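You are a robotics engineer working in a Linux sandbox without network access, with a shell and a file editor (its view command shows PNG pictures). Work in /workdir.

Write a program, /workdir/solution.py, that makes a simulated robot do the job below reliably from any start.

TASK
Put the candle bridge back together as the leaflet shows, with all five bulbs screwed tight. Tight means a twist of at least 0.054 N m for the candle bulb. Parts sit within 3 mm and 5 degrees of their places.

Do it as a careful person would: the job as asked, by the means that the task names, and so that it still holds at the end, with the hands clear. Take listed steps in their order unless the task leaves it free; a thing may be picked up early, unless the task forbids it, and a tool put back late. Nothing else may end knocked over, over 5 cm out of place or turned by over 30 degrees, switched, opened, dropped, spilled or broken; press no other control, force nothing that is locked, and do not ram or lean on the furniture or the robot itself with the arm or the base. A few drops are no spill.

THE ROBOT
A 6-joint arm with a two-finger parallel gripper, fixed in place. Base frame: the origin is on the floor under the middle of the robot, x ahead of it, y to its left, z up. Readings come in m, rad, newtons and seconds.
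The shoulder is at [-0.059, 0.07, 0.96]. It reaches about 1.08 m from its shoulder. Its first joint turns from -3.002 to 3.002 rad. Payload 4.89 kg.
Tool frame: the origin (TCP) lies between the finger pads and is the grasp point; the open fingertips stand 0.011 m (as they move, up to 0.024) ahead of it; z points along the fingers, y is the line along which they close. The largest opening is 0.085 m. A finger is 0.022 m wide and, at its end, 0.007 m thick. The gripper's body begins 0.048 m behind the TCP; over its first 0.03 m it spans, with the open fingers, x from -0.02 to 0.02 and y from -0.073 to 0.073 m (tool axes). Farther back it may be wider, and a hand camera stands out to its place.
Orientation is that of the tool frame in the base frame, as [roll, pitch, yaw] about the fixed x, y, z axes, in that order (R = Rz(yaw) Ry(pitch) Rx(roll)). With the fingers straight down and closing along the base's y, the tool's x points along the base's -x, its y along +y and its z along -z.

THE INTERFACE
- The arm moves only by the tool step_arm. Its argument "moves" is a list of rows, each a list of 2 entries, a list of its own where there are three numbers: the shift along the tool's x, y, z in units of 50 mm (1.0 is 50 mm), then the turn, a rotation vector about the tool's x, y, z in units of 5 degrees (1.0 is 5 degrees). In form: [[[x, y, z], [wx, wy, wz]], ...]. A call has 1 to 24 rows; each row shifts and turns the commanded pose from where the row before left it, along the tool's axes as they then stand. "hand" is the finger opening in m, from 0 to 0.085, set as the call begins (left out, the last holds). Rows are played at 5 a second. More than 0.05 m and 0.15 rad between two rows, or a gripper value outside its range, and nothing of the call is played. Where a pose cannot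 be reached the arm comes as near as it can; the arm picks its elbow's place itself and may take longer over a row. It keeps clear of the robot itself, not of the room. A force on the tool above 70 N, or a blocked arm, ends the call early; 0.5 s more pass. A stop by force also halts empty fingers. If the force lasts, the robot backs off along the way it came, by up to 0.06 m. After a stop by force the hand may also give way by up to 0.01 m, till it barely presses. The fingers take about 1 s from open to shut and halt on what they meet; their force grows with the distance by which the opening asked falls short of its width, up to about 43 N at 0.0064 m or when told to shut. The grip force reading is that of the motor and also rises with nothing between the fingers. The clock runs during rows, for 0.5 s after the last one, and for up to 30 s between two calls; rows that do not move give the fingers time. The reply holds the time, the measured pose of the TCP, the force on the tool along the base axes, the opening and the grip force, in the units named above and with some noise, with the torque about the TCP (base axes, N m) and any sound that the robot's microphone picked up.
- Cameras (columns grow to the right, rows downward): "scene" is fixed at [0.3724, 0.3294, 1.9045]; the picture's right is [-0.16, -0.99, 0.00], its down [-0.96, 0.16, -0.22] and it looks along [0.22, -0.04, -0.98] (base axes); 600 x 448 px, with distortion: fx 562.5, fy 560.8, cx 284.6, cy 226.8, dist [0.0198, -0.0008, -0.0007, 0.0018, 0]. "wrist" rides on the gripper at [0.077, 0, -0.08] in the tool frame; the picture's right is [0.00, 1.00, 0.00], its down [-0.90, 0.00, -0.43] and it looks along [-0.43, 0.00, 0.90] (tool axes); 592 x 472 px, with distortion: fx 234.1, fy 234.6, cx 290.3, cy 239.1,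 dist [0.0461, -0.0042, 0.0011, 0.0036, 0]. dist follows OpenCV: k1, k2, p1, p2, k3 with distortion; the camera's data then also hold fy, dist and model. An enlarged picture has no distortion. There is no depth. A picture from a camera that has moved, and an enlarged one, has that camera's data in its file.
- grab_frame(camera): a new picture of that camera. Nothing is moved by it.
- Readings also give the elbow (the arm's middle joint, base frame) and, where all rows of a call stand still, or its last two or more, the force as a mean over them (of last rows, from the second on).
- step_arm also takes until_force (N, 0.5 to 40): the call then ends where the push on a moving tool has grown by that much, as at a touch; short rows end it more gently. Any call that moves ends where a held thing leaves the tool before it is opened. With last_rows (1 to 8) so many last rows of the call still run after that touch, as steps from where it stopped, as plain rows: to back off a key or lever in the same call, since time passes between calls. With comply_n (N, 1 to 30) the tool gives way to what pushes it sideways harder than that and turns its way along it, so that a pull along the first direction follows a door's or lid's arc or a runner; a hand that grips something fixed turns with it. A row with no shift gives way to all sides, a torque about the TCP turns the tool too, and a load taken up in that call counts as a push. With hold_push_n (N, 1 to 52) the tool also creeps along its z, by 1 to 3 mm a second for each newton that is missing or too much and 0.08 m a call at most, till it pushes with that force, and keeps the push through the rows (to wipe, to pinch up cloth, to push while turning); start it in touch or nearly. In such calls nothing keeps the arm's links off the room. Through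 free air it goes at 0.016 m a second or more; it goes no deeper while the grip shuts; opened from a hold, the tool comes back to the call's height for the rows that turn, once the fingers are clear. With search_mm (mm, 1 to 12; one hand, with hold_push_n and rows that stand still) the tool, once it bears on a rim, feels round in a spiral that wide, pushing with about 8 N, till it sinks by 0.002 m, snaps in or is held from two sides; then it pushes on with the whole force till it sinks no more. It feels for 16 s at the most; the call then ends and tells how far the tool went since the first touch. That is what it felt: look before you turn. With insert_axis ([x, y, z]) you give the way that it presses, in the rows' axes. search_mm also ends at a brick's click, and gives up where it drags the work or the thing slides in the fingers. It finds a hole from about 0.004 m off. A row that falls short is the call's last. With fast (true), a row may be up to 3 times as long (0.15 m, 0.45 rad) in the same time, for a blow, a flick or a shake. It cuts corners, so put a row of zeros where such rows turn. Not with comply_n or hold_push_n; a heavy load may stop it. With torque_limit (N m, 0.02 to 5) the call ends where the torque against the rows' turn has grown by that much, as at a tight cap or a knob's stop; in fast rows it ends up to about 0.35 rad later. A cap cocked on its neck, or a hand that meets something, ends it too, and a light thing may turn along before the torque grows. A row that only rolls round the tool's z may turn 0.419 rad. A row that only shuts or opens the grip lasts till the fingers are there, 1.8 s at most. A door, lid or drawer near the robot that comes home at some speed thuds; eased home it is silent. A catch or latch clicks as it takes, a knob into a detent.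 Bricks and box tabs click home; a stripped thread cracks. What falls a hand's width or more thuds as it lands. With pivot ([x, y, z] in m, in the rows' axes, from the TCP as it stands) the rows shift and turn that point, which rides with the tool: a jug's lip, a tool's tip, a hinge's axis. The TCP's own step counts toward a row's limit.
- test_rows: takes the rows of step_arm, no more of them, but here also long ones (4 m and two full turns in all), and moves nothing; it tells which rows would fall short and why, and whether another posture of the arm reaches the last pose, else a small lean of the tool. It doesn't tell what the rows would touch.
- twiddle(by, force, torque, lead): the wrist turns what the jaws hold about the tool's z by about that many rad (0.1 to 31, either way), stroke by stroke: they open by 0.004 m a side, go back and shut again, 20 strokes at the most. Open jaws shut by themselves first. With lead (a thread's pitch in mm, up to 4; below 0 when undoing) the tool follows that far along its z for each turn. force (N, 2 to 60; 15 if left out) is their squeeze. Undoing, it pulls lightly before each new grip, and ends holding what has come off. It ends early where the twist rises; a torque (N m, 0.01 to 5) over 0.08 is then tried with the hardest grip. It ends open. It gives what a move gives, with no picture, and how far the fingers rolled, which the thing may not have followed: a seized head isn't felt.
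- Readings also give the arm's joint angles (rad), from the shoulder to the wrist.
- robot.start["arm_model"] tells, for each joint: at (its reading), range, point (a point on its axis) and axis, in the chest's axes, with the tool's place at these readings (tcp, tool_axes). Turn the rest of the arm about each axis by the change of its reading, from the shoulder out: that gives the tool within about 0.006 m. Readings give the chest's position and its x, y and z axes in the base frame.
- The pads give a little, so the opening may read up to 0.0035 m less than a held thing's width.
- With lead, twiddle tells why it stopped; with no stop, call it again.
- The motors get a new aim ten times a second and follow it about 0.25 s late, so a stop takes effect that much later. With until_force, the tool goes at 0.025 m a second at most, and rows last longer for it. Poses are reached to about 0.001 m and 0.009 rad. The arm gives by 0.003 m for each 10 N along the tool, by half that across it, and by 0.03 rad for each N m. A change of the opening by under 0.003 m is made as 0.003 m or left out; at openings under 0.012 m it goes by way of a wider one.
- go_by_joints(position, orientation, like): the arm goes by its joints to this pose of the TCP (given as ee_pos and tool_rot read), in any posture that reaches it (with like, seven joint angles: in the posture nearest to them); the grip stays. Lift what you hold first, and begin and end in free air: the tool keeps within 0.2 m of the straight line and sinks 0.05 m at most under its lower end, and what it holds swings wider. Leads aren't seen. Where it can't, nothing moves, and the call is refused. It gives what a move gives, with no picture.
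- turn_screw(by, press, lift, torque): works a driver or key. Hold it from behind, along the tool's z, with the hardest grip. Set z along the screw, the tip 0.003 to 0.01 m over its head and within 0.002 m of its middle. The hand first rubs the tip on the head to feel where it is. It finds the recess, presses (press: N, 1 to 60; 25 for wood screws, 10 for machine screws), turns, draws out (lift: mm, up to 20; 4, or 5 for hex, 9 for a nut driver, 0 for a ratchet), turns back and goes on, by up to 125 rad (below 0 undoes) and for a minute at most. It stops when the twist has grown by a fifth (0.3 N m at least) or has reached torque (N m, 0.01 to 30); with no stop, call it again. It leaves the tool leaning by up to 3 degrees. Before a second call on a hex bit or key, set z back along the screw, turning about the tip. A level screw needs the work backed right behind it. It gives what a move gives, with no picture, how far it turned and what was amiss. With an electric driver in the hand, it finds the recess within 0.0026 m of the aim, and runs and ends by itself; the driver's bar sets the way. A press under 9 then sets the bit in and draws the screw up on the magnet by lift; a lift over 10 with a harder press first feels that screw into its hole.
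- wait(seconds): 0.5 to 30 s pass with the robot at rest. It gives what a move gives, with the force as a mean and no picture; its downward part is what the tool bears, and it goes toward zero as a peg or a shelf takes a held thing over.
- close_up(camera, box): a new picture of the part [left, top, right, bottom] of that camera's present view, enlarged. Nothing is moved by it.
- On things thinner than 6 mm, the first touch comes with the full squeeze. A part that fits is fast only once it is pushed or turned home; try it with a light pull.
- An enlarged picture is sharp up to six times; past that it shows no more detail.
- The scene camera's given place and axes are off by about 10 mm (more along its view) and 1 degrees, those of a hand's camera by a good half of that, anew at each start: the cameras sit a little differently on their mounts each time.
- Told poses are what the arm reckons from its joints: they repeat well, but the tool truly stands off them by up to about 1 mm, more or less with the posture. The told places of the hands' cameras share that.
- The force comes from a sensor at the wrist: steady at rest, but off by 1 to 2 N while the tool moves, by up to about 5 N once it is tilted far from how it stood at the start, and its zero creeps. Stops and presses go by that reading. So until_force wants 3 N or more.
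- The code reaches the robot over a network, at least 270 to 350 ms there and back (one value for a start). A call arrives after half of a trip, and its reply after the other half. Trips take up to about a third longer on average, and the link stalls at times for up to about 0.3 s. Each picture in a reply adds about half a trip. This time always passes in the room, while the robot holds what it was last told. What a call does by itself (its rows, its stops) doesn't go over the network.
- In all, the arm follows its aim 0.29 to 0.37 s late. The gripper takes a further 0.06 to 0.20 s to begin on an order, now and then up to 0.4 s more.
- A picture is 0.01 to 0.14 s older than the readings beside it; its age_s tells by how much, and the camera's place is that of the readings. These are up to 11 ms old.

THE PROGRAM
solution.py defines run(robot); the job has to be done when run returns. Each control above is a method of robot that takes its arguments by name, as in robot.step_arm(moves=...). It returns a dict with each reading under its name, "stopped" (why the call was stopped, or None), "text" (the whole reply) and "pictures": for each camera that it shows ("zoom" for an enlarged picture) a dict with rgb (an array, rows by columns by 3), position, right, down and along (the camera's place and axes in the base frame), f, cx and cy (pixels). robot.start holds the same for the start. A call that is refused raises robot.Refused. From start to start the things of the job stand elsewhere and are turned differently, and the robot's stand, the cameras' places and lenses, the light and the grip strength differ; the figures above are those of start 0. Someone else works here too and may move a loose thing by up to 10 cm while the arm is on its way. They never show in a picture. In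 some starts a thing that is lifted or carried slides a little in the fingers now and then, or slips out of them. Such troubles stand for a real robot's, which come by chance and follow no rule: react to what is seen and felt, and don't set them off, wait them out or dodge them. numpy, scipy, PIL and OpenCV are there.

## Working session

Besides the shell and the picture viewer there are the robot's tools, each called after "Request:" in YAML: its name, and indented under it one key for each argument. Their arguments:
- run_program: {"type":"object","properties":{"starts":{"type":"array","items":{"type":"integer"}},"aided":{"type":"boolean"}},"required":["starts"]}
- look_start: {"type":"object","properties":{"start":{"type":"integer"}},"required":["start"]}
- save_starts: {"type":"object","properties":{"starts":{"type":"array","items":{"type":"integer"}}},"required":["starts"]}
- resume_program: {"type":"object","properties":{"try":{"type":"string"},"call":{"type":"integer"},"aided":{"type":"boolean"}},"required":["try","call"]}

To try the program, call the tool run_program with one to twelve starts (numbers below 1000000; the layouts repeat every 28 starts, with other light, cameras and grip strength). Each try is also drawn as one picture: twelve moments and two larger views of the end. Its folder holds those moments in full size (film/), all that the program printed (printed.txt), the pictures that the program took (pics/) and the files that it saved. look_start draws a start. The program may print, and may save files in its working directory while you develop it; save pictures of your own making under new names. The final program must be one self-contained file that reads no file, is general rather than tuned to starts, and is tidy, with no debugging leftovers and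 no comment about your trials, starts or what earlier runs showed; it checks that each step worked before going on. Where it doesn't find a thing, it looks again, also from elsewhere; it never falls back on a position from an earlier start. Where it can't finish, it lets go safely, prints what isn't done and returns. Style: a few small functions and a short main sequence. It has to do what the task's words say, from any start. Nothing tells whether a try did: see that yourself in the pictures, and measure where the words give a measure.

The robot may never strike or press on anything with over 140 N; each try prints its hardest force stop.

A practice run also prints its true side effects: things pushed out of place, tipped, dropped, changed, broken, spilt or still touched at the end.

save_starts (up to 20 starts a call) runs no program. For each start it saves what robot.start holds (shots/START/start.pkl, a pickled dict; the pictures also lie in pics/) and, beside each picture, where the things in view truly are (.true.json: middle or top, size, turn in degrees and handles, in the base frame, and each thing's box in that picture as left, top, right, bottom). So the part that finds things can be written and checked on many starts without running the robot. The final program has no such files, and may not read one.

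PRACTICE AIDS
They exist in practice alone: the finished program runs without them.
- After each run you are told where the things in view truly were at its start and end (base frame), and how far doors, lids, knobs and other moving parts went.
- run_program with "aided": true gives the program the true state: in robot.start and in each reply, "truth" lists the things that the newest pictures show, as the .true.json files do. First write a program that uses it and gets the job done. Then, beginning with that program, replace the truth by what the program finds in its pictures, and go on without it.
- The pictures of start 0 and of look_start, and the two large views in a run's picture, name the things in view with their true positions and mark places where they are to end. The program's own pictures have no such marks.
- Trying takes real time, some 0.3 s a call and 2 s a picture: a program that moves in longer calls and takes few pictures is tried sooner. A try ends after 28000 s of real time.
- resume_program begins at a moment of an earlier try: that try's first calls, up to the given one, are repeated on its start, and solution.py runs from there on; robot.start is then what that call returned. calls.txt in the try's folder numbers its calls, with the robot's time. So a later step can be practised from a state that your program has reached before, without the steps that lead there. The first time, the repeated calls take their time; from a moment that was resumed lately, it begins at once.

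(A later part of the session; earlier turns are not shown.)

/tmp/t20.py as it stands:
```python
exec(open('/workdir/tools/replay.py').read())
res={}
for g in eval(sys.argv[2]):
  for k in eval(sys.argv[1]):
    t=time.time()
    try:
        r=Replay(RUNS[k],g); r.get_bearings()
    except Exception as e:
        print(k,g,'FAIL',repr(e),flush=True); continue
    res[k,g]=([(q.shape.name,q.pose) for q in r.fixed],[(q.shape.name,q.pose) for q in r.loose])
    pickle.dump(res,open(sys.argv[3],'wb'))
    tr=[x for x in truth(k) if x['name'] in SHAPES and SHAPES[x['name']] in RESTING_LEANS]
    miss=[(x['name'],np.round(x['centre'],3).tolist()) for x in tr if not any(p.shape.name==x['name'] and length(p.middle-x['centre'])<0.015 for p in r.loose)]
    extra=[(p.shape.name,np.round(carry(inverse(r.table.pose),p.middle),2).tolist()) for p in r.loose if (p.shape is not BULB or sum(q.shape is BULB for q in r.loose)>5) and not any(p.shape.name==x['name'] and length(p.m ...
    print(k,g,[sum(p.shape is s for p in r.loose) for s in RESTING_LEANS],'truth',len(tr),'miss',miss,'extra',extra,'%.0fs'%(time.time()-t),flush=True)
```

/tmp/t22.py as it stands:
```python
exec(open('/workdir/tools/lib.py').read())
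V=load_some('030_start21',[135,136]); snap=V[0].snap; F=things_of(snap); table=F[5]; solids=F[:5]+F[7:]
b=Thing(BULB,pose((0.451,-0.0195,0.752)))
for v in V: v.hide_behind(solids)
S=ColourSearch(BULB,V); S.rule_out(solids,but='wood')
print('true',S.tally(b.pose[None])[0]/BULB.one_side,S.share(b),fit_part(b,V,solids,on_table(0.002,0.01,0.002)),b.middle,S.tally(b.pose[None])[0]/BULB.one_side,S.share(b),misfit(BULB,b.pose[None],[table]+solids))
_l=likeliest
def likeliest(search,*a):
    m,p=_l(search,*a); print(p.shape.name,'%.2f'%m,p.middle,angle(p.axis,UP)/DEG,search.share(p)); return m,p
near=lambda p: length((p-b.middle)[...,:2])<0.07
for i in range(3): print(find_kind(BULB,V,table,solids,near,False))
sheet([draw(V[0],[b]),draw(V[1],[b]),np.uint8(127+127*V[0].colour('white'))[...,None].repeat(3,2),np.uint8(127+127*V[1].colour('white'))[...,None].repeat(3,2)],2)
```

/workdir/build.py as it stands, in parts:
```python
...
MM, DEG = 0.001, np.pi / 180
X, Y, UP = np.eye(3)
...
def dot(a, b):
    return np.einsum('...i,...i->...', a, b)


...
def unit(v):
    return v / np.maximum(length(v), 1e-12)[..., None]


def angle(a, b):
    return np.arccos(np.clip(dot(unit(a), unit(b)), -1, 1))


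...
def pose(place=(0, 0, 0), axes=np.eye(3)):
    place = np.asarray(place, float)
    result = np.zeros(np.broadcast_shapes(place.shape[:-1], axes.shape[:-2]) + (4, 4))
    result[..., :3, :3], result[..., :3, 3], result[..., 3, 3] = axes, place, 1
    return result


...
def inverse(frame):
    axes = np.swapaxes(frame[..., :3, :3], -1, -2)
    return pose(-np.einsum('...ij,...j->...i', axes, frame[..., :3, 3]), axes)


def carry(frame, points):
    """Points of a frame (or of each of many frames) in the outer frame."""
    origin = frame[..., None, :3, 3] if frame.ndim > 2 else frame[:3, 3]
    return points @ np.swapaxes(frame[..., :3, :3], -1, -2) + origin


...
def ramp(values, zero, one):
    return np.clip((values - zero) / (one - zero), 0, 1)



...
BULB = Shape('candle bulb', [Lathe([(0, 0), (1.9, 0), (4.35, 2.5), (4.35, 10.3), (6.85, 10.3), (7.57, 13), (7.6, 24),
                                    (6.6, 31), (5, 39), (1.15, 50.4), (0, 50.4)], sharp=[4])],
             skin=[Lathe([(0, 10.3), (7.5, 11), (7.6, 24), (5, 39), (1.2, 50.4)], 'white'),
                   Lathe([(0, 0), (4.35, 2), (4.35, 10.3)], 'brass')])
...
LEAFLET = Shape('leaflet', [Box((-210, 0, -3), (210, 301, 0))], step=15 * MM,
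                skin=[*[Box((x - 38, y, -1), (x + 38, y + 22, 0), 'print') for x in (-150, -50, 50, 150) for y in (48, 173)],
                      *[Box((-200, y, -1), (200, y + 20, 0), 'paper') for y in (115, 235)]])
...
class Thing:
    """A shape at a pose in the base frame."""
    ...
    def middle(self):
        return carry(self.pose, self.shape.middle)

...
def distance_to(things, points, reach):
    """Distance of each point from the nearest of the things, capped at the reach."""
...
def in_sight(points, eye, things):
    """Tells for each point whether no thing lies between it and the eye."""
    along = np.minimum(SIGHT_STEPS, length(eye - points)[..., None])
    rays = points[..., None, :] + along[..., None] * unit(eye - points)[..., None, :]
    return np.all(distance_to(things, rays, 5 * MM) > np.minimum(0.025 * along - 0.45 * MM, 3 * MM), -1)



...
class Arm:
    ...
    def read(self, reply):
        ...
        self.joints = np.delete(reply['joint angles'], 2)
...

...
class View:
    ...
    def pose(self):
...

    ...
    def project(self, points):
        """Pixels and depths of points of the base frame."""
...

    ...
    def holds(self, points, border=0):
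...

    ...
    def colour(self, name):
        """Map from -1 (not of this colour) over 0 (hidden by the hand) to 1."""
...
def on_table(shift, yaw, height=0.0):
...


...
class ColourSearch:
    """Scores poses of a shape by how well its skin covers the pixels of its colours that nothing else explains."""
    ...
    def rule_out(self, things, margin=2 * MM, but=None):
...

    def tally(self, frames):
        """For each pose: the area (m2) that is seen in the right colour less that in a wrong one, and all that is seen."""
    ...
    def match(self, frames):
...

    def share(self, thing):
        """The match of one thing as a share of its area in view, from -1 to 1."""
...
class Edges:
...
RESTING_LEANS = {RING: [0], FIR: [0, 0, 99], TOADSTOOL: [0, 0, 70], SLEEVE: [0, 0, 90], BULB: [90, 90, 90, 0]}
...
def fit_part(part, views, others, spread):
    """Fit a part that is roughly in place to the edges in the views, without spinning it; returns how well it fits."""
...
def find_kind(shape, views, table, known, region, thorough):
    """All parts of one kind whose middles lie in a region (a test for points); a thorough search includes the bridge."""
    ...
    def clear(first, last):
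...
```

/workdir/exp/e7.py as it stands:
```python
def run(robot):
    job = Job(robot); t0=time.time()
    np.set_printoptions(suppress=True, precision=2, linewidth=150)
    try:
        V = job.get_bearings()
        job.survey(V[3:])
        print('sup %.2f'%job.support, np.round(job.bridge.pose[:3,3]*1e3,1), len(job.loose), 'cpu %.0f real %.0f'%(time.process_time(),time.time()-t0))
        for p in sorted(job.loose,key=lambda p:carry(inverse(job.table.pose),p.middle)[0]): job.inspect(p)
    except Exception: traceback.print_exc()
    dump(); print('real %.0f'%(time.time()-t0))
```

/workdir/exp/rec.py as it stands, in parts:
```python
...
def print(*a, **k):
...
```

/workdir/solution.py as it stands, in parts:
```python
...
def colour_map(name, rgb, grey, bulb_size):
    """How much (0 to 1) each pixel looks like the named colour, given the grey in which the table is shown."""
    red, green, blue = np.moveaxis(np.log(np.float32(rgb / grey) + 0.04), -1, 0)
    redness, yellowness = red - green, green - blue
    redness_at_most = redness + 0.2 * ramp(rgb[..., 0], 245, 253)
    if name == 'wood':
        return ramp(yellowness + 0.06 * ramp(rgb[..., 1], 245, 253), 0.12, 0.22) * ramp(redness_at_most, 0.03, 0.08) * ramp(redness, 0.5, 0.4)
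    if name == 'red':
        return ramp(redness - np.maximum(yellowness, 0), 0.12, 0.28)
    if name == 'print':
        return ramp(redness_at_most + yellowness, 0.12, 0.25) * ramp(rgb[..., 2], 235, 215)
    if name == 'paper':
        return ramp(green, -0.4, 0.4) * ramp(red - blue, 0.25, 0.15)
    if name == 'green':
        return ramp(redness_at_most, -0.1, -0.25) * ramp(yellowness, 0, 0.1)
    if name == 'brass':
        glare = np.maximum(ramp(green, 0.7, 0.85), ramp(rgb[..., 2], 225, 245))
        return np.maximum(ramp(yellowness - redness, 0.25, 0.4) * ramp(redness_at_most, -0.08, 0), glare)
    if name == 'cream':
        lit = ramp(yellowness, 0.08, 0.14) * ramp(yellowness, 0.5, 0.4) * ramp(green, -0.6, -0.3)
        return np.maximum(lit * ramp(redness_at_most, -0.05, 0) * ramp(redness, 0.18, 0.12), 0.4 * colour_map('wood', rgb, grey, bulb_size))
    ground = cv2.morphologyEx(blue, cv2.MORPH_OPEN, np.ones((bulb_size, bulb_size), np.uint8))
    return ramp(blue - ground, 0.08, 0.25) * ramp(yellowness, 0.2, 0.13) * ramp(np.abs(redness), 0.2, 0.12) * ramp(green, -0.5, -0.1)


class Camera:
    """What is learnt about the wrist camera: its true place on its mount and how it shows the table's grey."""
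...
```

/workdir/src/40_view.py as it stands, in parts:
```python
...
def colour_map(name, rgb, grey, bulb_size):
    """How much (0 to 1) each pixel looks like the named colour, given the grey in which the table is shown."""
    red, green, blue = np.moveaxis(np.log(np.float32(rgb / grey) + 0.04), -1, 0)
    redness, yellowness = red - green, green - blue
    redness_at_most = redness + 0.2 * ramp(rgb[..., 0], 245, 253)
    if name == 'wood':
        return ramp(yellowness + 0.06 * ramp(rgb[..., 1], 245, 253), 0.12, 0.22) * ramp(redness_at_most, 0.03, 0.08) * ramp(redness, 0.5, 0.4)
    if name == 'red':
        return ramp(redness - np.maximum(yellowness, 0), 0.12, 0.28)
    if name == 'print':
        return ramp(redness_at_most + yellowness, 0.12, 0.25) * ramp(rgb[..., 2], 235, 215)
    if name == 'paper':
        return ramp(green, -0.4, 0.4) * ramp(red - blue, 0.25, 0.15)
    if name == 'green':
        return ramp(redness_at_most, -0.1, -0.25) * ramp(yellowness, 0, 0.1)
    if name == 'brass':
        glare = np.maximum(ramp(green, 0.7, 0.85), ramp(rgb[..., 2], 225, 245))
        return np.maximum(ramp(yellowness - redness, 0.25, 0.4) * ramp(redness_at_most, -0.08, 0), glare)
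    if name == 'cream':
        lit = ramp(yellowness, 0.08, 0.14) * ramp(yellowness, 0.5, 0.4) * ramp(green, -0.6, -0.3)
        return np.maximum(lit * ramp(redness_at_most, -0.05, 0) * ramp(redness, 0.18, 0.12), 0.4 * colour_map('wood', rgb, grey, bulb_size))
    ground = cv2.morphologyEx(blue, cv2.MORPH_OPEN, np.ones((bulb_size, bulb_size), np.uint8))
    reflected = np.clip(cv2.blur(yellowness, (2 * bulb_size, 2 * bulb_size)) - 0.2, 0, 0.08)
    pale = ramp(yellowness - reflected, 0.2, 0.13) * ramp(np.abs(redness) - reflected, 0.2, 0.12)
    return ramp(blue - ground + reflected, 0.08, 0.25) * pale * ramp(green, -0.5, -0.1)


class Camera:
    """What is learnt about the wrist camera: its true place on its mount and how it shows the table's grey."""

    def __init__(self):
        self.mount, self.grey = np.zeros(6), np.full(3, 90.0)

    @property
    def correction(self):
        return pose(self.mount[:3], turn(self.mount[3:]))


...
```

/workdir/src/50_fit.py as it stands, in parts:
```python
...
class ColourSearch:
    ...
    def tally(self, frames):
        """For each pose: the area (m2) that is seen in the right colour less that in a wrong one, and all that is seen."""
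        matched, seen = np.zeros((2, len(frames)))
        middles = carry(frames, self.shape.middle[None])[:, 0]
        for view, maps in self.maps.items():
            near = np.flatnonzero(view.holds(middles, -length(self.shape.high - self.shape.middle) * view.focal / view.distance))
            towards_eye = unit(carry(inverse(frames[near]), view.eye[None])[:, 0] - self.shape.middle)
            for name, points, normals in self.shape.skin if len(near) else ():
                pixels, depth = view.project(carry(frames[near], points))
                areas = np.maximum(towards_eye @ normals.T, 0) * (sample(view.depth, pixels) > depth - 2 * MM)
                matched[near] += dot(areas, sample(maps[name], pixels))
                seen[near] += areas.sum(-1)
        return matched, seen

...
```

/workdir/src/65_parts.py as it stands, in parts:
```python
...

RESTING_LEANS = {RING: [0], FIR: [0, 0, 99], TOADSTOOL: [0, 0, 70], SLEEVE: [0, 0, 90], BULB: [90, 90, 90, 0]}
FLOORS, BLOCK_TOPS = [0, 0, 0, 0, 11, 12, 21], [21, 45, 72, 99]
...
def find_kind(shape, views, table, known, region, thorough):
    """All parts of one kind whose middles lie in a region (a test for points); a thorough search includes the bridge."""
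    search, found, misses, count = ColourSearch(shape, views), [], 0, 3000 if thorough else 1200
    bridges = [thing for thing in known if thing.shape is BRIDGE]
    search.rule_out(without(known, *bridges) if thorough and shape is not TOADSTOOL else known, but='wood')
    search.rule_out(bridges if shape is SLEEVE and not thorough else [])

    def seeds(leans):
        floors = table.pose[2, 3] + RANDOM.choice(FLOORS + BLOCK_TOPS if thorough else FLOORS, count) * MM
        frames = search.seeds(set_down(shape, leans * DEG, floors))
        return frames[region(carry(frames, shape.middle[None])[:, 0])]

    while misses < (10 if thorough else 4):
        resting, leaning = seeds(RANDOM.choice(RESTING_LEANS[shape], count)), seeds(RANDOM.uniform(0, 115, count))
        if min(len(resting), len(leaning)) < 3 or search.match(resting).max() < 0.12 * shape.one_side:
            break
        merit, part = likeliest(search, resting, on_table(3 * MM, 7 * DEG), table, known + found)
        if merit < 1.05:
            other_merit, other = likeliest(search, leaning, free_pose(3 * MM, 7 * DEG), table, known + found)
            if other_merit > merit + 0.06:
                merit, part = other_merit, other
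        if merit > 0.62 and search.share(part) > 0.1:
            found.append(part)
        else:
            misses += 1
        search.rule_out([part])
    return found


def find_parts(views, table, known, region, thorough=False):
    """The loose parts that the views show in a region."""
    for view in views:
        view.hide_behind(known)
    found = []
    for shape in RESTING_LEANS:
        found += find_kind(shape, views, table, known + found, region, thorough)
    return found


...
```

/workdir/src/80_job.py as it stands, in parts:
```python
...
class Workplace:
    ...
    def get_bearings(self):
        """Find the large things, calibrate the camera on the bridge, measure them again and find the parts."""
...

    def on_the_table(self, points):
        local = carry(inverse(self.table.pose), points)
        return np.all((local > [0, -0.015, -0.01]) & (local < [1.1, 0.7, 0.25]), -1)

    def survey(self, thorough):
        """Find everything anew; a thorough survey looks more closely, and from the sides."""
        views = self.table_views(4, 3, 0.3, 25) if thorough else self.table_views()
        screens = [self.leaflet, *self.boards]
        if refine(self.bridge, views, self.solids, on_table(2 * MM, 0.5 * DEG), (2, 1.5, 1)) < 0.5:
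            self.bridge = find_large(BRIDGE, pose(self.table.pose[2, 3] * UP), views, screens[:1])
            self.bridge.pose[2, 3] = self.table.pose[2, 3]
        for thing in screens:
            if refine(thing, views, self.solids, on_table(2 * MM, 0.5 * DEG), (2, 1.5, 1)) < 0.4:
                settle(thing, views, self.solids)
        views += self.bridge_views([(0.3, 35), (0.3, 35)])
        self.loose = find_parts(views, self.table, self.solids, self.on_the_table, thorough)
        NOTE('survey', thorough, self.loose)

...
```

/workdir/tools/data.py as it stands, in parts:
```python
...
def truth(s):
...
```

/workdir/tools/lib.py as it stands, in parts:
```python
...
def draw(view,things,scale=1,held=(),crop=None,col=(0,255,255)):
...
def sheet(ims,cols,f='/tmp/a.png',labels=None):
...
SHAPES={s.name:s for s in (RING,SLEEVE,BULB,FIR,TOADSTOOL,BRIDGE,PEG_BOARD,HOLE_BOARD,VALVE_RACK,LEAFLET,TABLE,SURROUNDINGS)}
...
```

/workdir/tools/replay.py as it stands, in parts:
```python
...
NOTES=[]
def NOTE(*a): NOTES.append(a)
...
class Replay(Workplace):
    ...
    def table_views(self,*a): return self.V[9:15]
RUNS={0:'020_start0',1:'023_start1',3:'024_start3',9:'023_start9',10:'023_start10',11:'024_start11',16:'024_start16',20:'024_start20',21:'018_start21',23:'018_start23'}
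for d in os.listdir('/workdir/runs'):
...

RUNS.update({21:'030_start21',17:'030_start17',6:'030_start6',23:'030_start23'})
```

View /tmp/a.png

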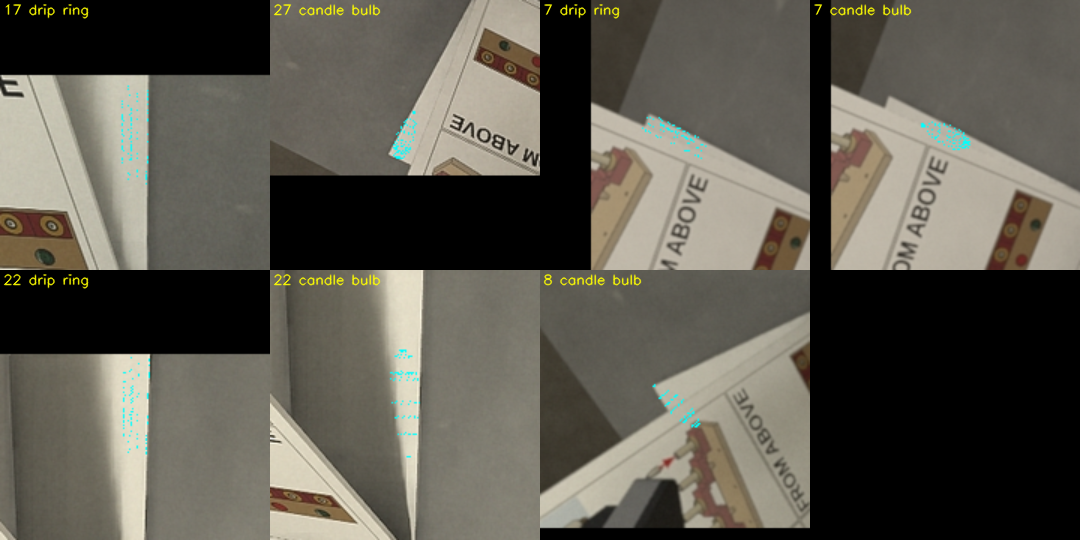

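```bash
cd /workdir; python3 - <<'P'
p='src/80_job.py'; s=open(p).read()
old=s[s.index("    def on_the_table"):s.index("    def survey")]
new='''    def on_the_table(self, points):
        """Tells which points lie on the table's working part, and not under the leaning leaflet."""
        local, by_leaflet = (carry(inverse(thing.pose), points) for thing in (self.table, self.leaflet))
        sheltered = (np.abs(by_leaflet[..., 0]) < LEAFLET.high[0] + 10 * MM) & (by_leaflet[..., 2] < 0)
        return np.all((local > [0, -0.015, -0.01]) & (local < [1.1, 0.7, 0.25]), -1) & ~sheltered

'''
s=s.replace(old,new); open(p,'w').write(s)
P
cat > /tmp/t24.py <<'P'
exec(open('/workdir/tools/replay.py').read())
_l=likeliest
for k,name in eval(sys.argv[1]):
    r=Replay(RUNS[k]); r.get_bearings(); shape=SHAPES[name]; V=r.V[3:]
    def likeliest(search,seeds,*a):
        mx=search.match(seeds).max()/search.shape.one_side
        m,p=_l(search,seeds,*a); print('   seed %.2f merit %.2f'%(mx,m),p.middle,'tilt %d share %.2f match %.2f'%(angle(p.axis,UP)/DEG,search.share(p),search.match(p.pose[None])[0]/p.shape.one_side)); return m,p
    order=list(RESTING_LEANS); known=r.solids+[p for p in r.loose if order.index(p.shape)<order.index(shape)]
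    for i in range(2):
        print(k,name); find_kind(shape,V,r.table,known,r.on_the_table,False)
    likeliest=_l
    for t in truth(k):
        if t['name']==name and t['tilt']<3:
            b=Thing(shape,pose(np.array(t['centre'])-shape.middle)); S=ColourSearch(shape,V); S.rule_out(known,but='wood')
            print(' true',b.middle,'sup %.2f'%fit_part(b,V,known,on_table(0.002,0.01,0.001)),np.array(S.tally(b.pose[None])).ravel()/shape.one_side)
P
python3 /tmp/t24.py "[(21,'candle bulb'),(2,'candle sleeve'),(12,'toadstool'),(17,'toadstool'),(20,'fir tree')]"
```

```text
21 candle bulb
   seed 1.09 merit 1.09 [0.399 0.14  0.748] tilt 90 share 0.67 match 2.93
   seed 0.93 merit 1.02 [ 0.68  -0.032  0.748] tilt 89 share 0.64 match 2.55
   seed 0.83 merit 1.06 [0.315 0.177 0.747] tilt 91 share 0.70 match 3.08
   seed 1.77 merit 1.06 [0.315 0.177 0.747] tilt 90 share 0.68 match 3.02
   seed 0.42 merit 0.18 [ 0.322 -0.017  0.747] tilt 89 share 0.09 match 0.27
   seed 0.44 merit -0.01 [ 0.306 -0.013  0.73 ] tilt 27 share 0.07 match 0.19
   seed 0.41 merit 0.78 [ 0.507 -0.156  0.765] tilt 1 share 0.73 match 0.37
   seed 0.41 merit 1.13 [ 0.501 -0.154  0.748] tilt 72 share 0.83 match 1.03
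   seed 0.29 merit 0.47 [ 0.28  -0.104  0.747] tilt 89 share 0.57 match 0.61
   seed 0.30 merit -0.02 [0.315 0.083 0.742] tilt 58 share 0.16 match 0.64
   seed 0.35 merit 0.45 [ 0.3   -0.073  0.765] tilt 0 share 0.54 match 0.35
   seed 0.28 merit 0.06 [0.322 0.073 0.75 ] tilt 96 share -0.22 match -0.97
   seed 0.27 merit 0.13 [0.322 0.088 0.748] tilt 90 share -0.06 match -0.28
   seed 0.32 merit 0.13 [0.317 0.078 0.745] tilt 110 share 0.04 match 0.19
21 candle bulb
   seed 2.13 merit 1.05 [0.315 0.177 0.747] tilt 90 share 0.68 match 3.02
   seed 1.10 merit 0.47 [0.406 0.141 0.766] tilt 0 share 0.46 match 1.42
   seed 1.03 merit 1.09 [0.399 0.14  0.748] tilt 90 share 0.67 match 2.96
   seed 0.42 merit 0.19 [ 0.322 -0.018  0.748] tilt 89 share 0.08 match 0.23
   seed 0.55 merit 1.01 [ 0.68  -0.032  0.748] tilt 89 share 0.59 match 2.29
   seed 0.27 merit 0.46 [ 0.28  -0.104  0.748] tilt 89 share 0.57 match 0.61
   seed 0.18 merit 1.18 [ 0.502 -0.155  0.75 ] tilt 80 share 0.90 match 1.18
   seed 0.39 merit 0.14 [0.37  0.056 0.776] tilt 3 share 0.07 match 0.22
   seed 0.20 merit 0.18 [0.37  0.054 0.783] tilt 23 share 0.02 match 0.06
   seed 0.31 merit 0.12 [0.321 0.075 0.747] tilt 89 share -0.11 match -0.51
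   seed 0.13 merit -0.15 [ 0.324 -0.     0.75 ] tilt 27 share 0.02 match 0.05
 true [ 0.451 -0.02   0.777] sup 0.59 [-0.001  2.01 ]
2 candle sleeve
   seed 4.35 merit 1.06 [0.788 0.355 0.769] tilt 0 share 0.79 match 4.67
   seed 3.47 merit 1.10 [0.503 0.206 0.77 ] tilt 0 share 0.77 match 3.96
   seed 3.13 merit 1.06 [0.844 0.365 0.769] tilt 0 share 0.72 match 3.18
   seed 0.90 merit 1.22 [0.76  0.582 0.769] tilt 0 share 0.95 match 0.91
   seed 0.20 merit 1.26 [0.812 0.542 0.769] tilt 0 share 0.90 match 0.22
2 candle sleeve
   seed 4.50 merit 1.06 [0.788 0.355 0.769] tilt 0 share 0.78 match 4.52
   seed 3.96 merit 1.11 [0.503 0.206 0.77 ] tilt 0 share 0.77 match 3.97
   seed 2.55 merit 1.06 [0.844 0.365 0.769] tilt 0 share 0.72 match 3.18
   seed 0.87 merit 1.22 [0.76  0.582 0.769] tilt 0 share 0.95 match 0.91
   seed 0.18 merit 1.24 [0.812 0.542 0.769] tilt 0 share 0.84 match 0.22
 true [0.759 0.583 0.77 ] sup 0.93 [0.887 0.934]
 true [0.503 0.207 0.77 ] sup 0.88 [3.923 5.108]
 true [0.788 0.356 0.77 ] sup 0.83 [4.588 5.868]
 true [0.811 0.543 0.77 ] sup 0.99 [0.165 0.298]
 true [0.844 0.366 0.77 ] sup 0.82 [3.538 4.618]
12 toadstool
   seed 0.97 merit 1.13 [ 0.524 -0.151  0.768] tilt 0 share 0.85 match 0.96
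   seed 0.55 merit 0.47 [ 1.205 -0.192  0.767] tilt 0 share 0.42 match 0.42
   seed 0.75 merit 0.50 [ 1.209 -0.199  0.779] tilt 73 share 0.85 match 0.95
   seed 0.39 merit 0.26 [ 1.195 -0.222  0.767] tilt 0 share 0.26 match 0.23
   seed 0.32 merit 0.21 [ 1.214 -0.241  0.771] tilt 82 share 0.61 match 0.55
   seed 0.37 merit 0.40 [ 1.288 -0.238  0.768] tilt 0 share 0.54 match 0.48
   seed 0.20 merit 0.38 [ 1.225 -0.198  0.809] tilt 42 share 0.47 match 0.25
12 toadstool
   seed 0.99 merit 0.76 [ 0.503 -0.153  0.754] tilt 68 share 0.93 match 1.01
   seed 0.98 merit 0.37 [ 0.492 -0.149  0.716] tilt 49 share 0.93 match 1.19
   seed 0.56 merit 0.48 [ 1.203 -0.191  0.768] tilt 1 share 0.44 match 0.43
   seed 0.84 merit 0.27 [ 1.21  -0.206  0.778] tilt 118 share 0.44 match 0.49
   seed 0.38 merit 0.32 [ 1.191 -0.207  0.768] tilt 2 share 0.06 match 0.08
   seed 0.30 merit 0.13 [ 1.236 -0.246  0.766] tilt 101 share 0.42 match 0.44
   seed 0.24 merit 0.02 [0.722 0.259 0.779] tilt 0 share -0.48 match -0.36
   seed 0.21 merit 0.57 [ 1.243 -0.215  0.808] tilt 105 share 0.82 match 0.65
 true [ 0.524 -0.151  0.768] sup 0.84 [0.96  1.129]
17 toadstool
   seed 0.95 merit 1.16 [ 0.538 -0.137  0.767] tilt 0 share 0.84 match 0.95
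17 toadstool
   seed 0.94 merit 1.12 [ 0.538 -0.137  0.767] tilt 0 share 0.84 match 0.95
 true [ 0.538 -0.137  0.768] sup 0.93 [0.957 1.13 ]
20 fir tree
   seed 2.65 merit 0.79 [-0.085  0.878  0.777] tilt 0 share 0.88 match 2.64
   seed 2.00 merit 0.78 [-0.085  0.878  0.777] tilt 1 share 0.88 match 2.65
   seed 1.05 merit 0.91 [-0.159  0.59   0.754] tilt 98 share 0.71 match 1.46
   seed 1.38 merit 0.94 [-0.16   0.59   0.753] tilt 98 share 0.74 match 1.52
20 fir tree
   seed 2.69 merit 0.80 [-0.085  0.878  0.777] tilt 0 share 0.89 match 2.67
   seed 2.44 merit 0.76 [-0.085  0.878  0.777] tilt 1 share 0.87 match 2.61
   seed 0.87 merit 0.92 [-0.16   0.59   0.753] tilt 98 share 0.71 match 1.47
   seed 0.92 merit 0.93 [-0.16   0.589  0.753] tilt 98 share 0.75 match 1.52
 true [-0.085  0.878  0.777] sup 0.53 [2.672 3.015]
```

```bash
cd /workdir; cat > /tmp/t25.py <<'P'
exec(open('/workdir/tools/replay.py').read())
ims=[]
for d in '030_start21','018_start21':
  r=Replay(d); r.get_bearings(); V=r.V[3:]
  b=Thing(BULB,pose((0.451,-0.0195,0.7517)))
  for v in V:
    if v.holds(b.middle) and in_sight(b.middle[None]+0.01*UP,v.eye,r.solids)[0]:
        u=np.int32(v.project(b.middle)[0]); cut=lambda im:cv2.resize(cv2.copyMakeBorder(im,40,40,40,40,0)[u[1]:u[1]+80,u[0]:u[0]+80],None,fx=3,fy=3,interpolation=0)
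        w=np.uint8(127+127*v.colour('white'))[...,None].repeat(3,2)
        for q in v.project(carry(b.pose,BULB.skin[0][1]))[0]: w[int(q[1]+.5)%w.shape[0],int(q[0]+.5)%w.shape[1],0]=255; w[int(q[1]+.5)%w.shape[0],int(q[0]+.5)%w.shape[1],1]//=2
        ims+=[cut(v.rgb),cut(w)]; print(np.array(ColourSearch(BULB,[v]).tally(b.pose[None])).ravel()/BULB.one_side)
sheet(ims,4)
P
python3 /tmp/t25.py
```

```text
[-0.166  0.868]
[-0.072  0.718]
[0.331 0.414]
[-0.234  0.868]
[0.068 0.523]
[0.27  0.417]
```

View /tmp/a.png

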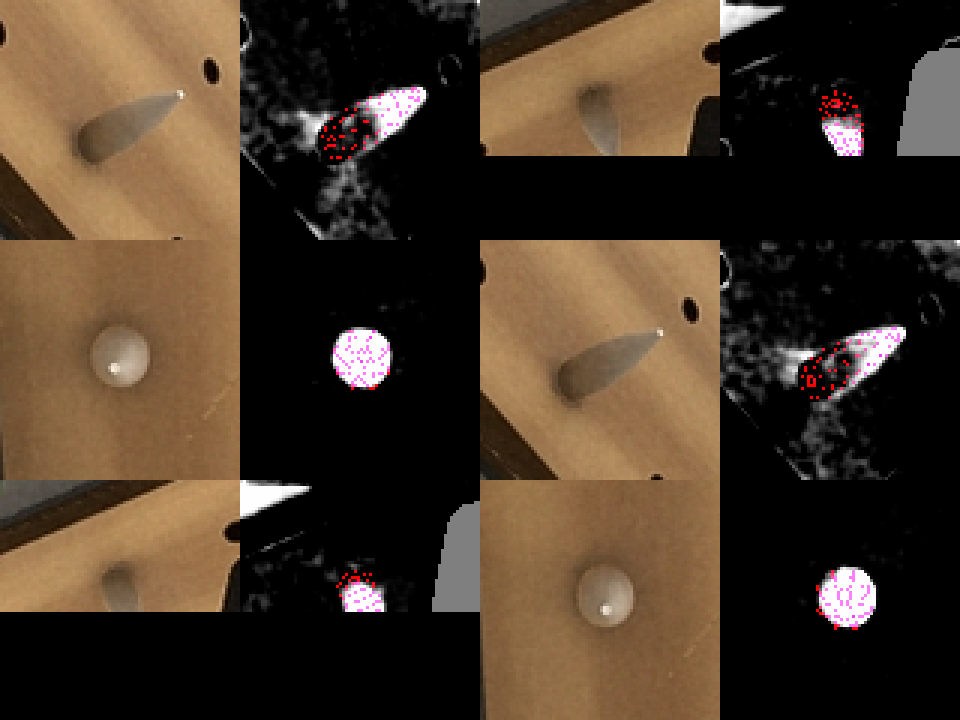

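```bash
cd /workdir; python3 - <<'P'
p='src/40_view.py'; s=open(p).read()
old=s[s.index("    if name == 'cream':"):s.index("class Camera")]
new='''    tinted = 0.4 * colour_map('wood', rgb, grey, bulb_size)
    if name == 'cream':
        lit = ramp(yellowness, 0.08, 0.14) * ramp(yellowness, 0.5, 0.4) * ramp(green, -0.6, -0.3)
        return np.maximum(lit * ramp(redness_at_most, -0.05, 0) * ramp(redness, 0.18, 0.12), tinted)
    ground = cv2.morphologyEx(blue, cv2.MORPH_OPEN, np.ones((bulb_size, bulb_size), np.uint8))
    pale = ramp(yellowness, 0.2, 0.13) * ramp(np.abs(redness), 0.2, 0.12)
    return np.maximum(ramp(blue - ground, 0.08, 0.25) * pale * ramp(green, -0.5, -0.1), 0.8 * tinted)


'''
s=s.replace(old,new); open(p,'w').write(s)
p='src/65_parts.py'; s=open(p).read()
s=s.replace("while misses < (10 if thorough else 4):","while misses < (12 if thorough else 7):"); open(p,'w').write(s)
P
python3 /tmp/t22.py; python3 /tmp/t25.py;python3 /tmp/t24.py "[(21,'candle bulb')]"
```

```text
true [0.183] 0.13455142032623713 0.867941970276364 [ 0.451 -0.019  0.777] [0.183] 0.1340361344796935 [-0.]
candle bulb 0.89 [ 0.451 -0.019  0.777] 0.2704231987114885 0.1579630660589769
candle bulb 0.01 [ 0.451 -0.02   0.772] 170.42045293553906 -0.0412541808373078
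[<__main__.Thing object at 0x7faf7f3fa350>]
candle bulb 0.87 [ 0.451 -0.019  0.777] 0.2596109814421592 0.15555846362144732
candle bulb 0.09 [ 0.448 -0.027  0.771] 19.753289622965923 0.3187685814623848
[<__main__.Thing object at 0x7faf7f0098b0>]
candle bulb 0.86 [ 0.451 -0.019  0.777] 0.27994953154266633 0.18321547177780265
candle bulb 0.03 [ 0.448 -0.025  0.774] 24.868186956307632 0.3267442879681201
[<__main__.Thing object at 0x7faf7f00a930>]
[-0.109  0.868]
[-0.042  0.718]
[0.17  0.414]
[-0.199  0.868]
[-0.059  0.523]
[0.131 0.417]
21 candle bulb
   seed 1.03 merit 0.47 [0.406 0.141 0.765] tilt 0 share 0.48 match 1.48
   seed 1.99 merit 1.06 [0.315 0.177 0.748] tilt 90 share 0.76 match 3.36
   seed 1.44 merit 1.11 [0.399 0.14  0.748] tilt 90 share 0.74 match 3.21
   seed 0.59 merit 1.02 [ 0.68  -0.032  0.748] tilt 89 share 0.66 match 2.62
   seed 1.14 merit 1.03 [ 0.68  -0.032  0.748] tilt 89 share 0.67 match 2.65
   seed 0.39 merit 1.21 [ 0.501 -0.155  0.747] tilt 89 share 0.83 match 1.10
   seed 0.31 merit 0.19 [0.32  0.079 0.748] tilt 89 share 0.03 match 0.15
   seed 0.41 merit 0.23 [0.375 0.054 0.79 ] tilt 28 share 0.11 match 0.34
   seed 0.21 merit 0.56 [0.349 0.07  0.766] tilt 1 share -0.87 match -2.82
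   seed 0.30 merit 0.04 [ 0.309 -0.014  0.735] tilt 37 share 0.17 match 0.47
   seed 0.32 merit 0.19 [ 0.321 -0.012  0.747] tilt 90 share 0.12 match 0.36
   seed 0.16 merit 0.51 [ 0.298 -0.069  0.765] tilt 28 share 0.53 match 0.49
   seed 0.27 merit 0.18 [ 0.322 -0.017  0.748] tilt 90 share 0.10 match 0.28
   seed 0.36 merit 0.14 [ 0.306 -0.016  0.732] tilt 31 share 0.25 match 0.57
   seed 0.35 merit 0.44 [ 0.28  -0.104  0.747] tilt 89 share 0.57 match 0.61
   seed 0.11 merit 0.09 [0.367 0.053 0.774] tilt 35 share -0.09 match -0.31
21 candle bulb
   seed 1.62 merit 1.06 [0.315 0.177 0.747] tilt 90 share 0.74 match 3.27
   seed 2.00 merit 1.11 [0.399 0.14  0.748] tilt 90 share 0.74 match 3.22
   seed 1.88 merit 1.02 [ 0.68  -0.032  0.748] tilt 89 share 0.66 match 2.62
   seed 0.36 merit 1.09 [ 0.501 -0.155  0.747] tilt 72 share 0.79 match 0.99
   seed 0.39 merit 1.03 [ 0.68  -0.032  0.748] tilt 89 share 0.66 match 2.62
   seed 1.00 merit 1.01 [ 0.68  -0.032  0.748] tilt 89 share 0.62 match 2.42
   seed 0.24 merit 0.19 [ 0.321 -0.019  0.747] tilt 89 share 0.08 match 0.22
   seed 0.39 merit 0.43 [ 0.29  -0.105  0.759] tilt 34 share 0.52 match 0.51
   seed 0.28 merit 0.18 [0.32  0.078 0.747] tilt 89 share 0.02 match 0.09
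   seed 0.37 merit 0.05 [0.314 0.085 0.741] tilt 81 share 0.07 match 0.30
   seed 0.39 merit 0.37 [ 0.301 -0.076  0.765] tilt 0 share 0.26 match 0.17
   seed 0.35 merit -0.07 [ 0.305 -0.006  0.73 ] tilt 42 share -0.16 match -0.56
   seed 0.21 merit -0.13 [0.347 0.052 0.766] tilt 0 share -0.74 match -2.49
   seed 0.28 merit 0.09 [ 0.31  -0.016  0.737] tilt 38 share 0.24 match 0.66
   seed 0.19 merit 0.20 [ 0.493 -0.138  0.776] tilt 179 share -0.20 match -0.13
   seed 0.02 merit 0.09 [0.367 0.055 0.78 ] tilt 30 share -0.18 match -0.53
   seed 0.19 merit -0.09 [0.366 0.056 0.766] tilt 179 share -0.23 match -0.84
   seed 0.18 merit 0.16 [0.371 0.056 0.783] tilt 23 share -0.04 match -0.11
 true [ 0.451 -0.02   0.777] sup 0.59 [0.02 2.01]
```

```bash
cd /workdir; python3 - <<'P'
p='src/40_view.py'; s=open(p).read()
old=s[s.index("    tinted = 0.4"):s.index("class Camera")]
new='''    if name == 'cream':
        lit = ramp(yellowness, 0.08, 0.14) * ramp(yellowness, 0.5, 0.4) * ramp(green, -0.6, -0.3)
        return np.maximum(lit * ramp(redness_at_most, -0.05, 0) * ramp(redness, 0.18, 0.12), 0.4 * colour_map('wood', rgb, grey, bulb_size))
    ground = cv2.morphologyEx(blue, cv2.MORPH_OPEN, np.ones((bulb_size, bulb_size), np.uint8))
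    reflected = np.clip(cv2.blur(yellowness, (2 * bulb_size, 2 * bulb_size)) - 0.22, 0, 0.05)
    pale = ramp(yellowness - reflected, 0.2, 0.13) * ramp(np.abs(redness) - reflected, 0.2, 0.12)
    return ramp(blue - ground, 0.08, 0.25) * pale * ramp(green, -0.5, -0.1)


'''
s=s.replace(old,new); open(p,'w').write(s)
p='src/50_fit.py'; s=open(p).read()
s=s.replace('''                matched[near] += dot(''','''                if name == 'white':  # shows only where the light from above falls on it
                    areas *= ramp(frames[near, 2, :3] @ unit(normals).T, -0.05, 0.25)
                matched[near] += dot(''')
open(p,'w').write(s)
P
python3 /tmp/t22.py; python3 /tmp/t25.py;python3 /tmp/t24.py "[(21,'candle bulb')]"
```

```text
true [0.212] 0.24479130341298797 0.867941970276364 [ 0.451 -0.019  0.777] [0.206] 0.2380022035916295 [-0.]
candle bulb 0.97 [ 0.451 -0.019  0.777] 0.3466413274473461 0.3538618155557897
candle bulb 0.94 [ 0.451 -0.019  0.777] 0.08029678015108861 0.2844126674984199
[<__main__.Thing object at 0x7fbf7db96550>]
[]
[]
[-0.028  0.493]
[0.025 0.421]
[0.235 0.323]
[-0.111  0.493]
[0.111 0.236]
[0.182 0.324]
21 candle bulb
   seed 2.05 merit 1.11 [0.315 0.177 0.748] tilt 90 share 0.88 match 3.34
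   seed 1.14 merit 1.15 [0.399 0.14  0.748] tilt 90 share 0.85 match 3.27
   seed 0.34 merit 1.06 [ 0.68  -0.032  0.747] tilt 89 share 0.78 match 2.80
   seed 0.49 merit 0.87 [ 0.507 -0.155  0.765] tilt 0 share 0.77 match 0.28
   seed 0.43 merit 0.89 [ 0.502 -0.156  0.743] tilt 118 share 0.87 match 1.09
   seed 0.22 merit 0.27 [ 0.295 -0.067  0.748] tilt 89 share 0.25 match 0.27
   seed 0.45 merit 0.46 [ 0.287 -0.106  0.753] tilt 24 share 0.51 match 0.44
   seed 0.26 merit 0.18 [0.32  0.079 0.747] tilt 89 share 0.03 match 0.12
   seed 0.24 merit 0.09 [ 0.3   -0.066  0.774] tilt 37 share 0.41 match 0.42
21 candle bulb
   seed 1.21 merit 1.11 [0.315 0.177 0.747] tilt 90 share 0.87 match 3.34
   seed 1.46 merit 1.15 [0.399 0.14  0.748] tilt 90 share 0.85 match 3.27
   seed 0.85 merit 1.06 [ 0.68  -0.032  0.747] tilt 90 share 0.78 match 2.80
   seed 0.25 merit 1.22 [ 0.501 -0.155  0.747] tilt 89 share 0.83 match 1.11
   seed 0.35 merit 0.18 [0.32  0.079 0.748] tilt 89 share 0.02 match 0.09
   seed 0.37 merit 0.01 [0.315 0.085 0.743] tilt 55 share 0.26 match 0.80
   seed 0.14 merit 0.29 [ 0.294 -0.066  0.748] tilt 89 share 0.25 match 0.27
   seed 0.32 merit 0.18 [ 0.296 -0.066  0.763] tilt 64 share 0.42 match 0.48
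   seed 0.21 merit 0.31 [ 0.291 -0.101  0.765] tilt 0 share 0.59 match 0.27
   seed 0.19 merit 0.13 [0.369 0.056 0.778] tilt 17 share -0.05 match -0.13
 true [ 0.451 -0.02   0.777] sup 0.60 [0.179 1.248]
```

```bash
cd /workdir; python3 - <<'P'
p='src/40_view.py'; s=open(p).read()
old=s[s.index("    reflected = np.clip"):s.index("class Camera")]
new='''    return ramp(blue - ground, 0.08, 0.25) * ramp(yellowness, 0.2, 0.13) * ramp(np.abs(redness), 0.2, 0.12) * ramp(green, -0.5, -0.1)


'''
s=s.replace(old,new); open(p,'w').write(s)
p='src/65_parts.py'; s=open(p).read()
s=s.replace("BULB: [90, 90, 90, 0]}","BULB: [90]}")
s=s.replace('''def find_parts(views''','''def bulbs_in_holes(views, known, region):
    """Bulbs that stand in holes. They take on the wood's tint, so that little of their colour is asked for."""
    search, found = ColourSearch(BULB, views), []
    for frame in [thing.pose @ pose(opening.at - 9 * MM * UP) for thing in known for opening in thing.shape.holes]:
        bulb = Thing(BULB, frame)
        vacant = distance_to([thing for thing in known if thing.shape in RESTING_LEANS], bulb.middle[None], 20 * MM)[0] > 8 * MM
        if vacant and region(bulb.middle) and search.share(bulb) > -0.5:
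            support = fit_part(bulb, views, known, np.diag([1 * MM, 1 * MM, 2 * MM, 2 * DEG, 2 * DEG, 0]))
            NOTE('hole', bulb, search.share(bulb), support)
            found += [bulb] if support + 0.3 * search.share(bulb) > 0.45 else []
    return found


def find_parts(views''')
s=s.replace('''        found += find_kind(shape, views, table, known + found, region, thorough)
    return found''','''        found += find_kind(shape, views, table, known + found, region, thorough)
    return found + bulbs_in_holes(views, known + found, region)''')
open(p,'w').write(s)
s=open('/tmp/t20.py').read()
s=s.replace("t=time.time()\n","t=time.time(); NOTES.clear()\n").replace("'%.0fs'%(time.time()-t)","[('hole %.2f %.2f'%n[2:]) for n in NOTES if n[0]=='hole']")
open('/tmp/t20.py','w').write(s)
P
cat > /tmp/all20.sh <<'P'
export OMP_NUM_THREADS=1; python3 /tmp/t20.py "[k for k in range(14)]" "[$1]" /tmp/lay2a$1.pkl > /tmp/t20a.out 2>&1 & python3 /tmp/t20.py "[k for k in range(14,28) if k!=19]" "[$1]" /tmp/lay2b$1.pkl > /tmp/t20b.out 2>&1; wait; cat /tmp/t20a.out /tmp/t20b.out | sed 's/candle //g; s/drip //g' | grep -v "\[5, 2, 1, 5, 5\] truth 15 miss \[\] extra \[\] \[\]"
P
bash /tmp/all20.sh None
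```

```text
1 None [5, 2, 1, 5, 5] truth 15 miss [] extra [] ['hole -0.37 0.19']
3 None [5, 2, 1, 5, 4] truth 15 miss [('bulb', [0.651, -0.163, 0.748])] extra [] ['hole -0.52 0.23']
4 None [5, 2, 1, 5, 5] truth 15 miss [] extra [] ['hole -0.31 0.27']
5 None [5, 2, 1, 5, 5] truth 15 miss [] extra [] ['hole -0.49 0.20', 'hole -0.53 0.19']
6 None [5, 2, 1, 5, 6] truth 15 miss [] extra [('bulb', [0.51, 0.27, 0.01]), ('bulb', [0.88, 0.39, 0.01]), ('bulb', [0.77, 0.37, 0.01]), ('bulb', [0.03, 0.7, 0.01])] []
7 None [5, 2, 1, 5, 5] truth 15 miss [] extra [] ['hole -0.41 0.25', 'hole -0.20 0.27']
9 None [5, 2, 1, 5, 5] truth 15 miss [] extra [] ['hole -0.33 0.30', 'hole -0.49 0.30']
10 None [5, 2, 1, 5, 5] truth 15 miss [] extra [('fir tree', [0.83, 0.42, 0.04])] []
12 None [5, 2, 1, 5, 5] truth 15 miss [('toadstool', [0.524, -0.151, 0.768])] extra [('toadstool', [0.88, 0.01, 0.01])] ['hole -0.48 0.25']
13 None [5, 2, 1, 5, 4] truth 15 miss [] extra [] ['hole -0.40 0.30']
14 None [5, 2, 1, 5, 5] truth 15 miss [] extra [] ['hole -0.29 0.23', 'hole -0.29 0.28']
15 None [5, 2, 1, 5, 5] truth 15 miss [] extra [] ['hole -0.48 0.27', 'hole -0.41 0.21', 'hole -0.43 0.25']
20 None [5, 2, 1, 5, 5] truth 15 miss [] extra [] ['hole -0.49 0.23']
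21 None [5, 2, 1, 5, 5] truth 15 miss [] extra [] ['hole -0.46 0.24', 'hole -0.03 0.66']
22 None [5, 2, 1, 5, 5] truth 15 miss [] extra [] ['hole -0.53 0.26']
24 None [5, 2, 1, 5, 5] truth 15 miss [] extra [] ['hole -0.43 0.25', 'hole -0.47 0.26']
25 None [5, 2, 1, 5, 5] truth 15 miss [] extra [] ['hole -0.39 0.26']
26 None [5, 2, 1, 5, 5] truth 15 miss [] extra [] ['hole -0.45 0.26']
```

```bash
cd /workdir; python3 /tmp/t24.py "[(3,'candle bulb'),(13,'candle bulb')]" | awk '$4>0.5 || !/seed/'; python3 - <<'P'
exec(open('/workdir/tools/replay.py').read())
ims=[]
r=Replay(RUNS[13]); r.get_bearings()
for v in r.V[11:15]: ims.append(draw(v,r.loose))
sheet(ims,2)
P
```

```text
3 candle bulb
   seed 2.28 merit 1.08 [ 0.465 -0.036  0.747] tilt 89 share 0.81 match 3.02
   seed 1.89 merit 1.09 [0.48  0.232 0.748] tilt 89 share 0.86 match 4.43
   seed 1.67 merit 1.10 [ 0.861 -0.022  0.747] tilt 89 share 0.81 match 3.02
   seed 0.58 merit 1.19 [ 0.821 -0.146  0.748] tilt 89 share 0.87 match 1.92
   seed 0.60 merit 0.67 [ 0.654 -0.161  0.759] tilt 90 share 0.57 match 1.22
   seed 0.25 merit 0.94 [ 0.651 -0.164  0.745] tilt 84 share 0.82 match 1.72
3 candle bulb
   seed 1.98 merit 1.09 [ 0.861 -0.022  0.747] tilt 90 share 0.81 match 3.02
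   seed 2.39 merit 1.10 [0.48  0.232 0.748] tilt 90 share 0.85 match 4.42
   seed 1.77 merit 1.09 [ 0.465 -0.036  0.747] tilt 88 share 0.81 match 3.01
   seed 0.98 merit 1.18 [ 0.821 -0.146  0.747] tilt 90 share 0.87 match 1.92
   seed 0.90 merit 1.08 [ 0.651 -0.163  0.747] tilt 90 share 0.80 match 1.74
13 candle bulb
   seed 6.26 merit 1.08 [0.684 0.049 0.747] tilt 89 share 0.82 match 7.31
   seed 3.58 merit 1.14 [0.619 0.082 0.748] tilt 88 share 0.83 match 6.76
   seed 1.87 merit 1.19 [0.58  0.215 0.747] tilt 89 share 0.91 match 5.91
   seed 0.30 merit 1.12 [ 0.856 -0.058  0.748] tilt 89 share 0.86 match 3.96
13 candle bulb
   seed 3.66 merit 1.14 [0.619 0.082 0.748] tilt 88 share 0.83 match 6.75
   seed 3.71 merit 1.09 [0.684 0.049 0.747] tilt 89 share 0.83 match 7.37
   seed 2.15 merit 1.20 [0.58  0.215 0.747] tilt 89 share 0.91 match 5.91
   seed 2.40 merit 1.12 [ 0.856 -0.058  0.747] tilt 89 share 0.86 match 3.98
   seed 0.33 merit 1.04 [ 0.482 -0.103  0.746] tilt 90 share 0.95 match 1.01
```

View /tmp/a.png

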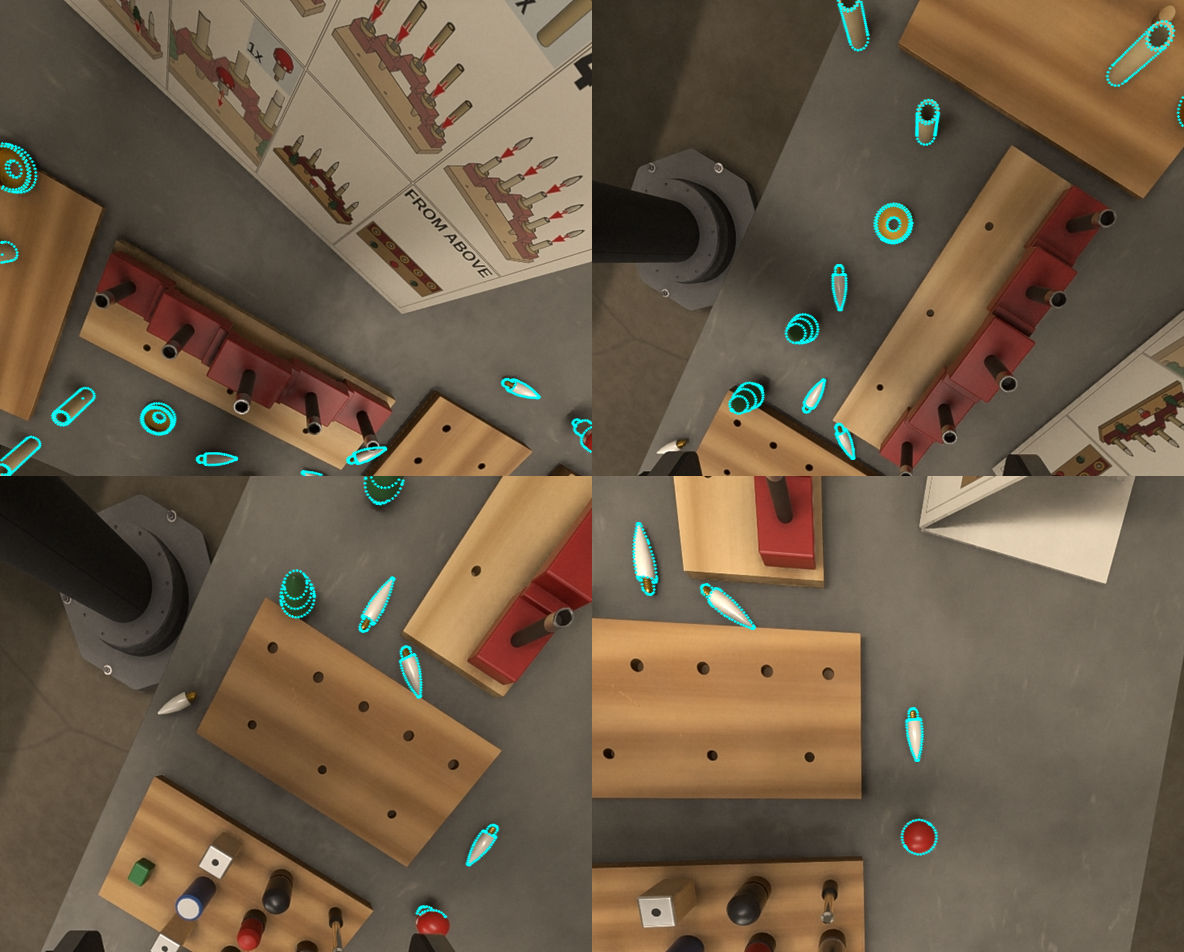

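```bash
cd /workdir; python3 - <<'P'
p='src/65_parts.py'; s=open(p).read()
s=s.replace("3000 if thorough else 1200","5000 if thorough else 2500")
s=s.replace('''< 0.12 * shape.one_side:
            break''','''< 0.12 * shape.one_side:
            misses += 3
            continue''')
s=s.replace("search.share(bulb) > -0.5:","search.share(bulb) > -0.4:").replace("> 0.45 else []","> 0.42 else []")
open(p,'w').write(s)
P
sed -i "s/if n\[0\]=='hole'\]/if n[0]=='hole' and n[3]>0.36]/" /tmp/t20.py
time bash /tmp/all20.sh None
```

```text
6 None [5, 2, 1, 5, 7] truth 15 miss [] extra [('bulb', [0.51, 0.27, 0.01]), ('bulb', [0.88, 0.39, 0.01]), ('bulb', [0.77, 0.37, 0.01]), ('bulb', [0.02, 0.7, 0.01]), ('bulb', [0.08, 0.7, 0.01])] []
10 None [5, 2, 1, 5, 5] truth 15 miss [] extra [('fir tree', [0.83, 0.42, 0.04])] []
12 None [5, 2, 1, 5, 5] truth 15 miss [('toadstool', [0.524, -0.151, 0.768])] extra [('toadstool', [0.88, 0.01, 0.01])] []
21 None [5, 2, 1, 5, 5] truth 15 miss [] extra [] ['hole -0.03 0.65']
23 None [5, 2, 1, 5, 6] truth 15 miss [] extra [('bulb', [0.59, 0.33, 0.01]), ('bulb', [0.93, 0.34, 0.01]), ('bulb', [0.93, 0.13, 0.01]), ('bulb', [0.29, 0.71, 0.01])] []
27 None [5, 2, 1, 5, 6] truth 15 miss [] extra [('bulb', [0.73, 0.15, 0.01]), ('bulb', [0.61, 0.05, 0.01]), ('bulb', [0.93, 0.13, 0.01]), ('bulb', [0.95, 0.32, 0.02])] []
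real	4m1.224s
user	7m33.679s
sys	0m1.213s
```

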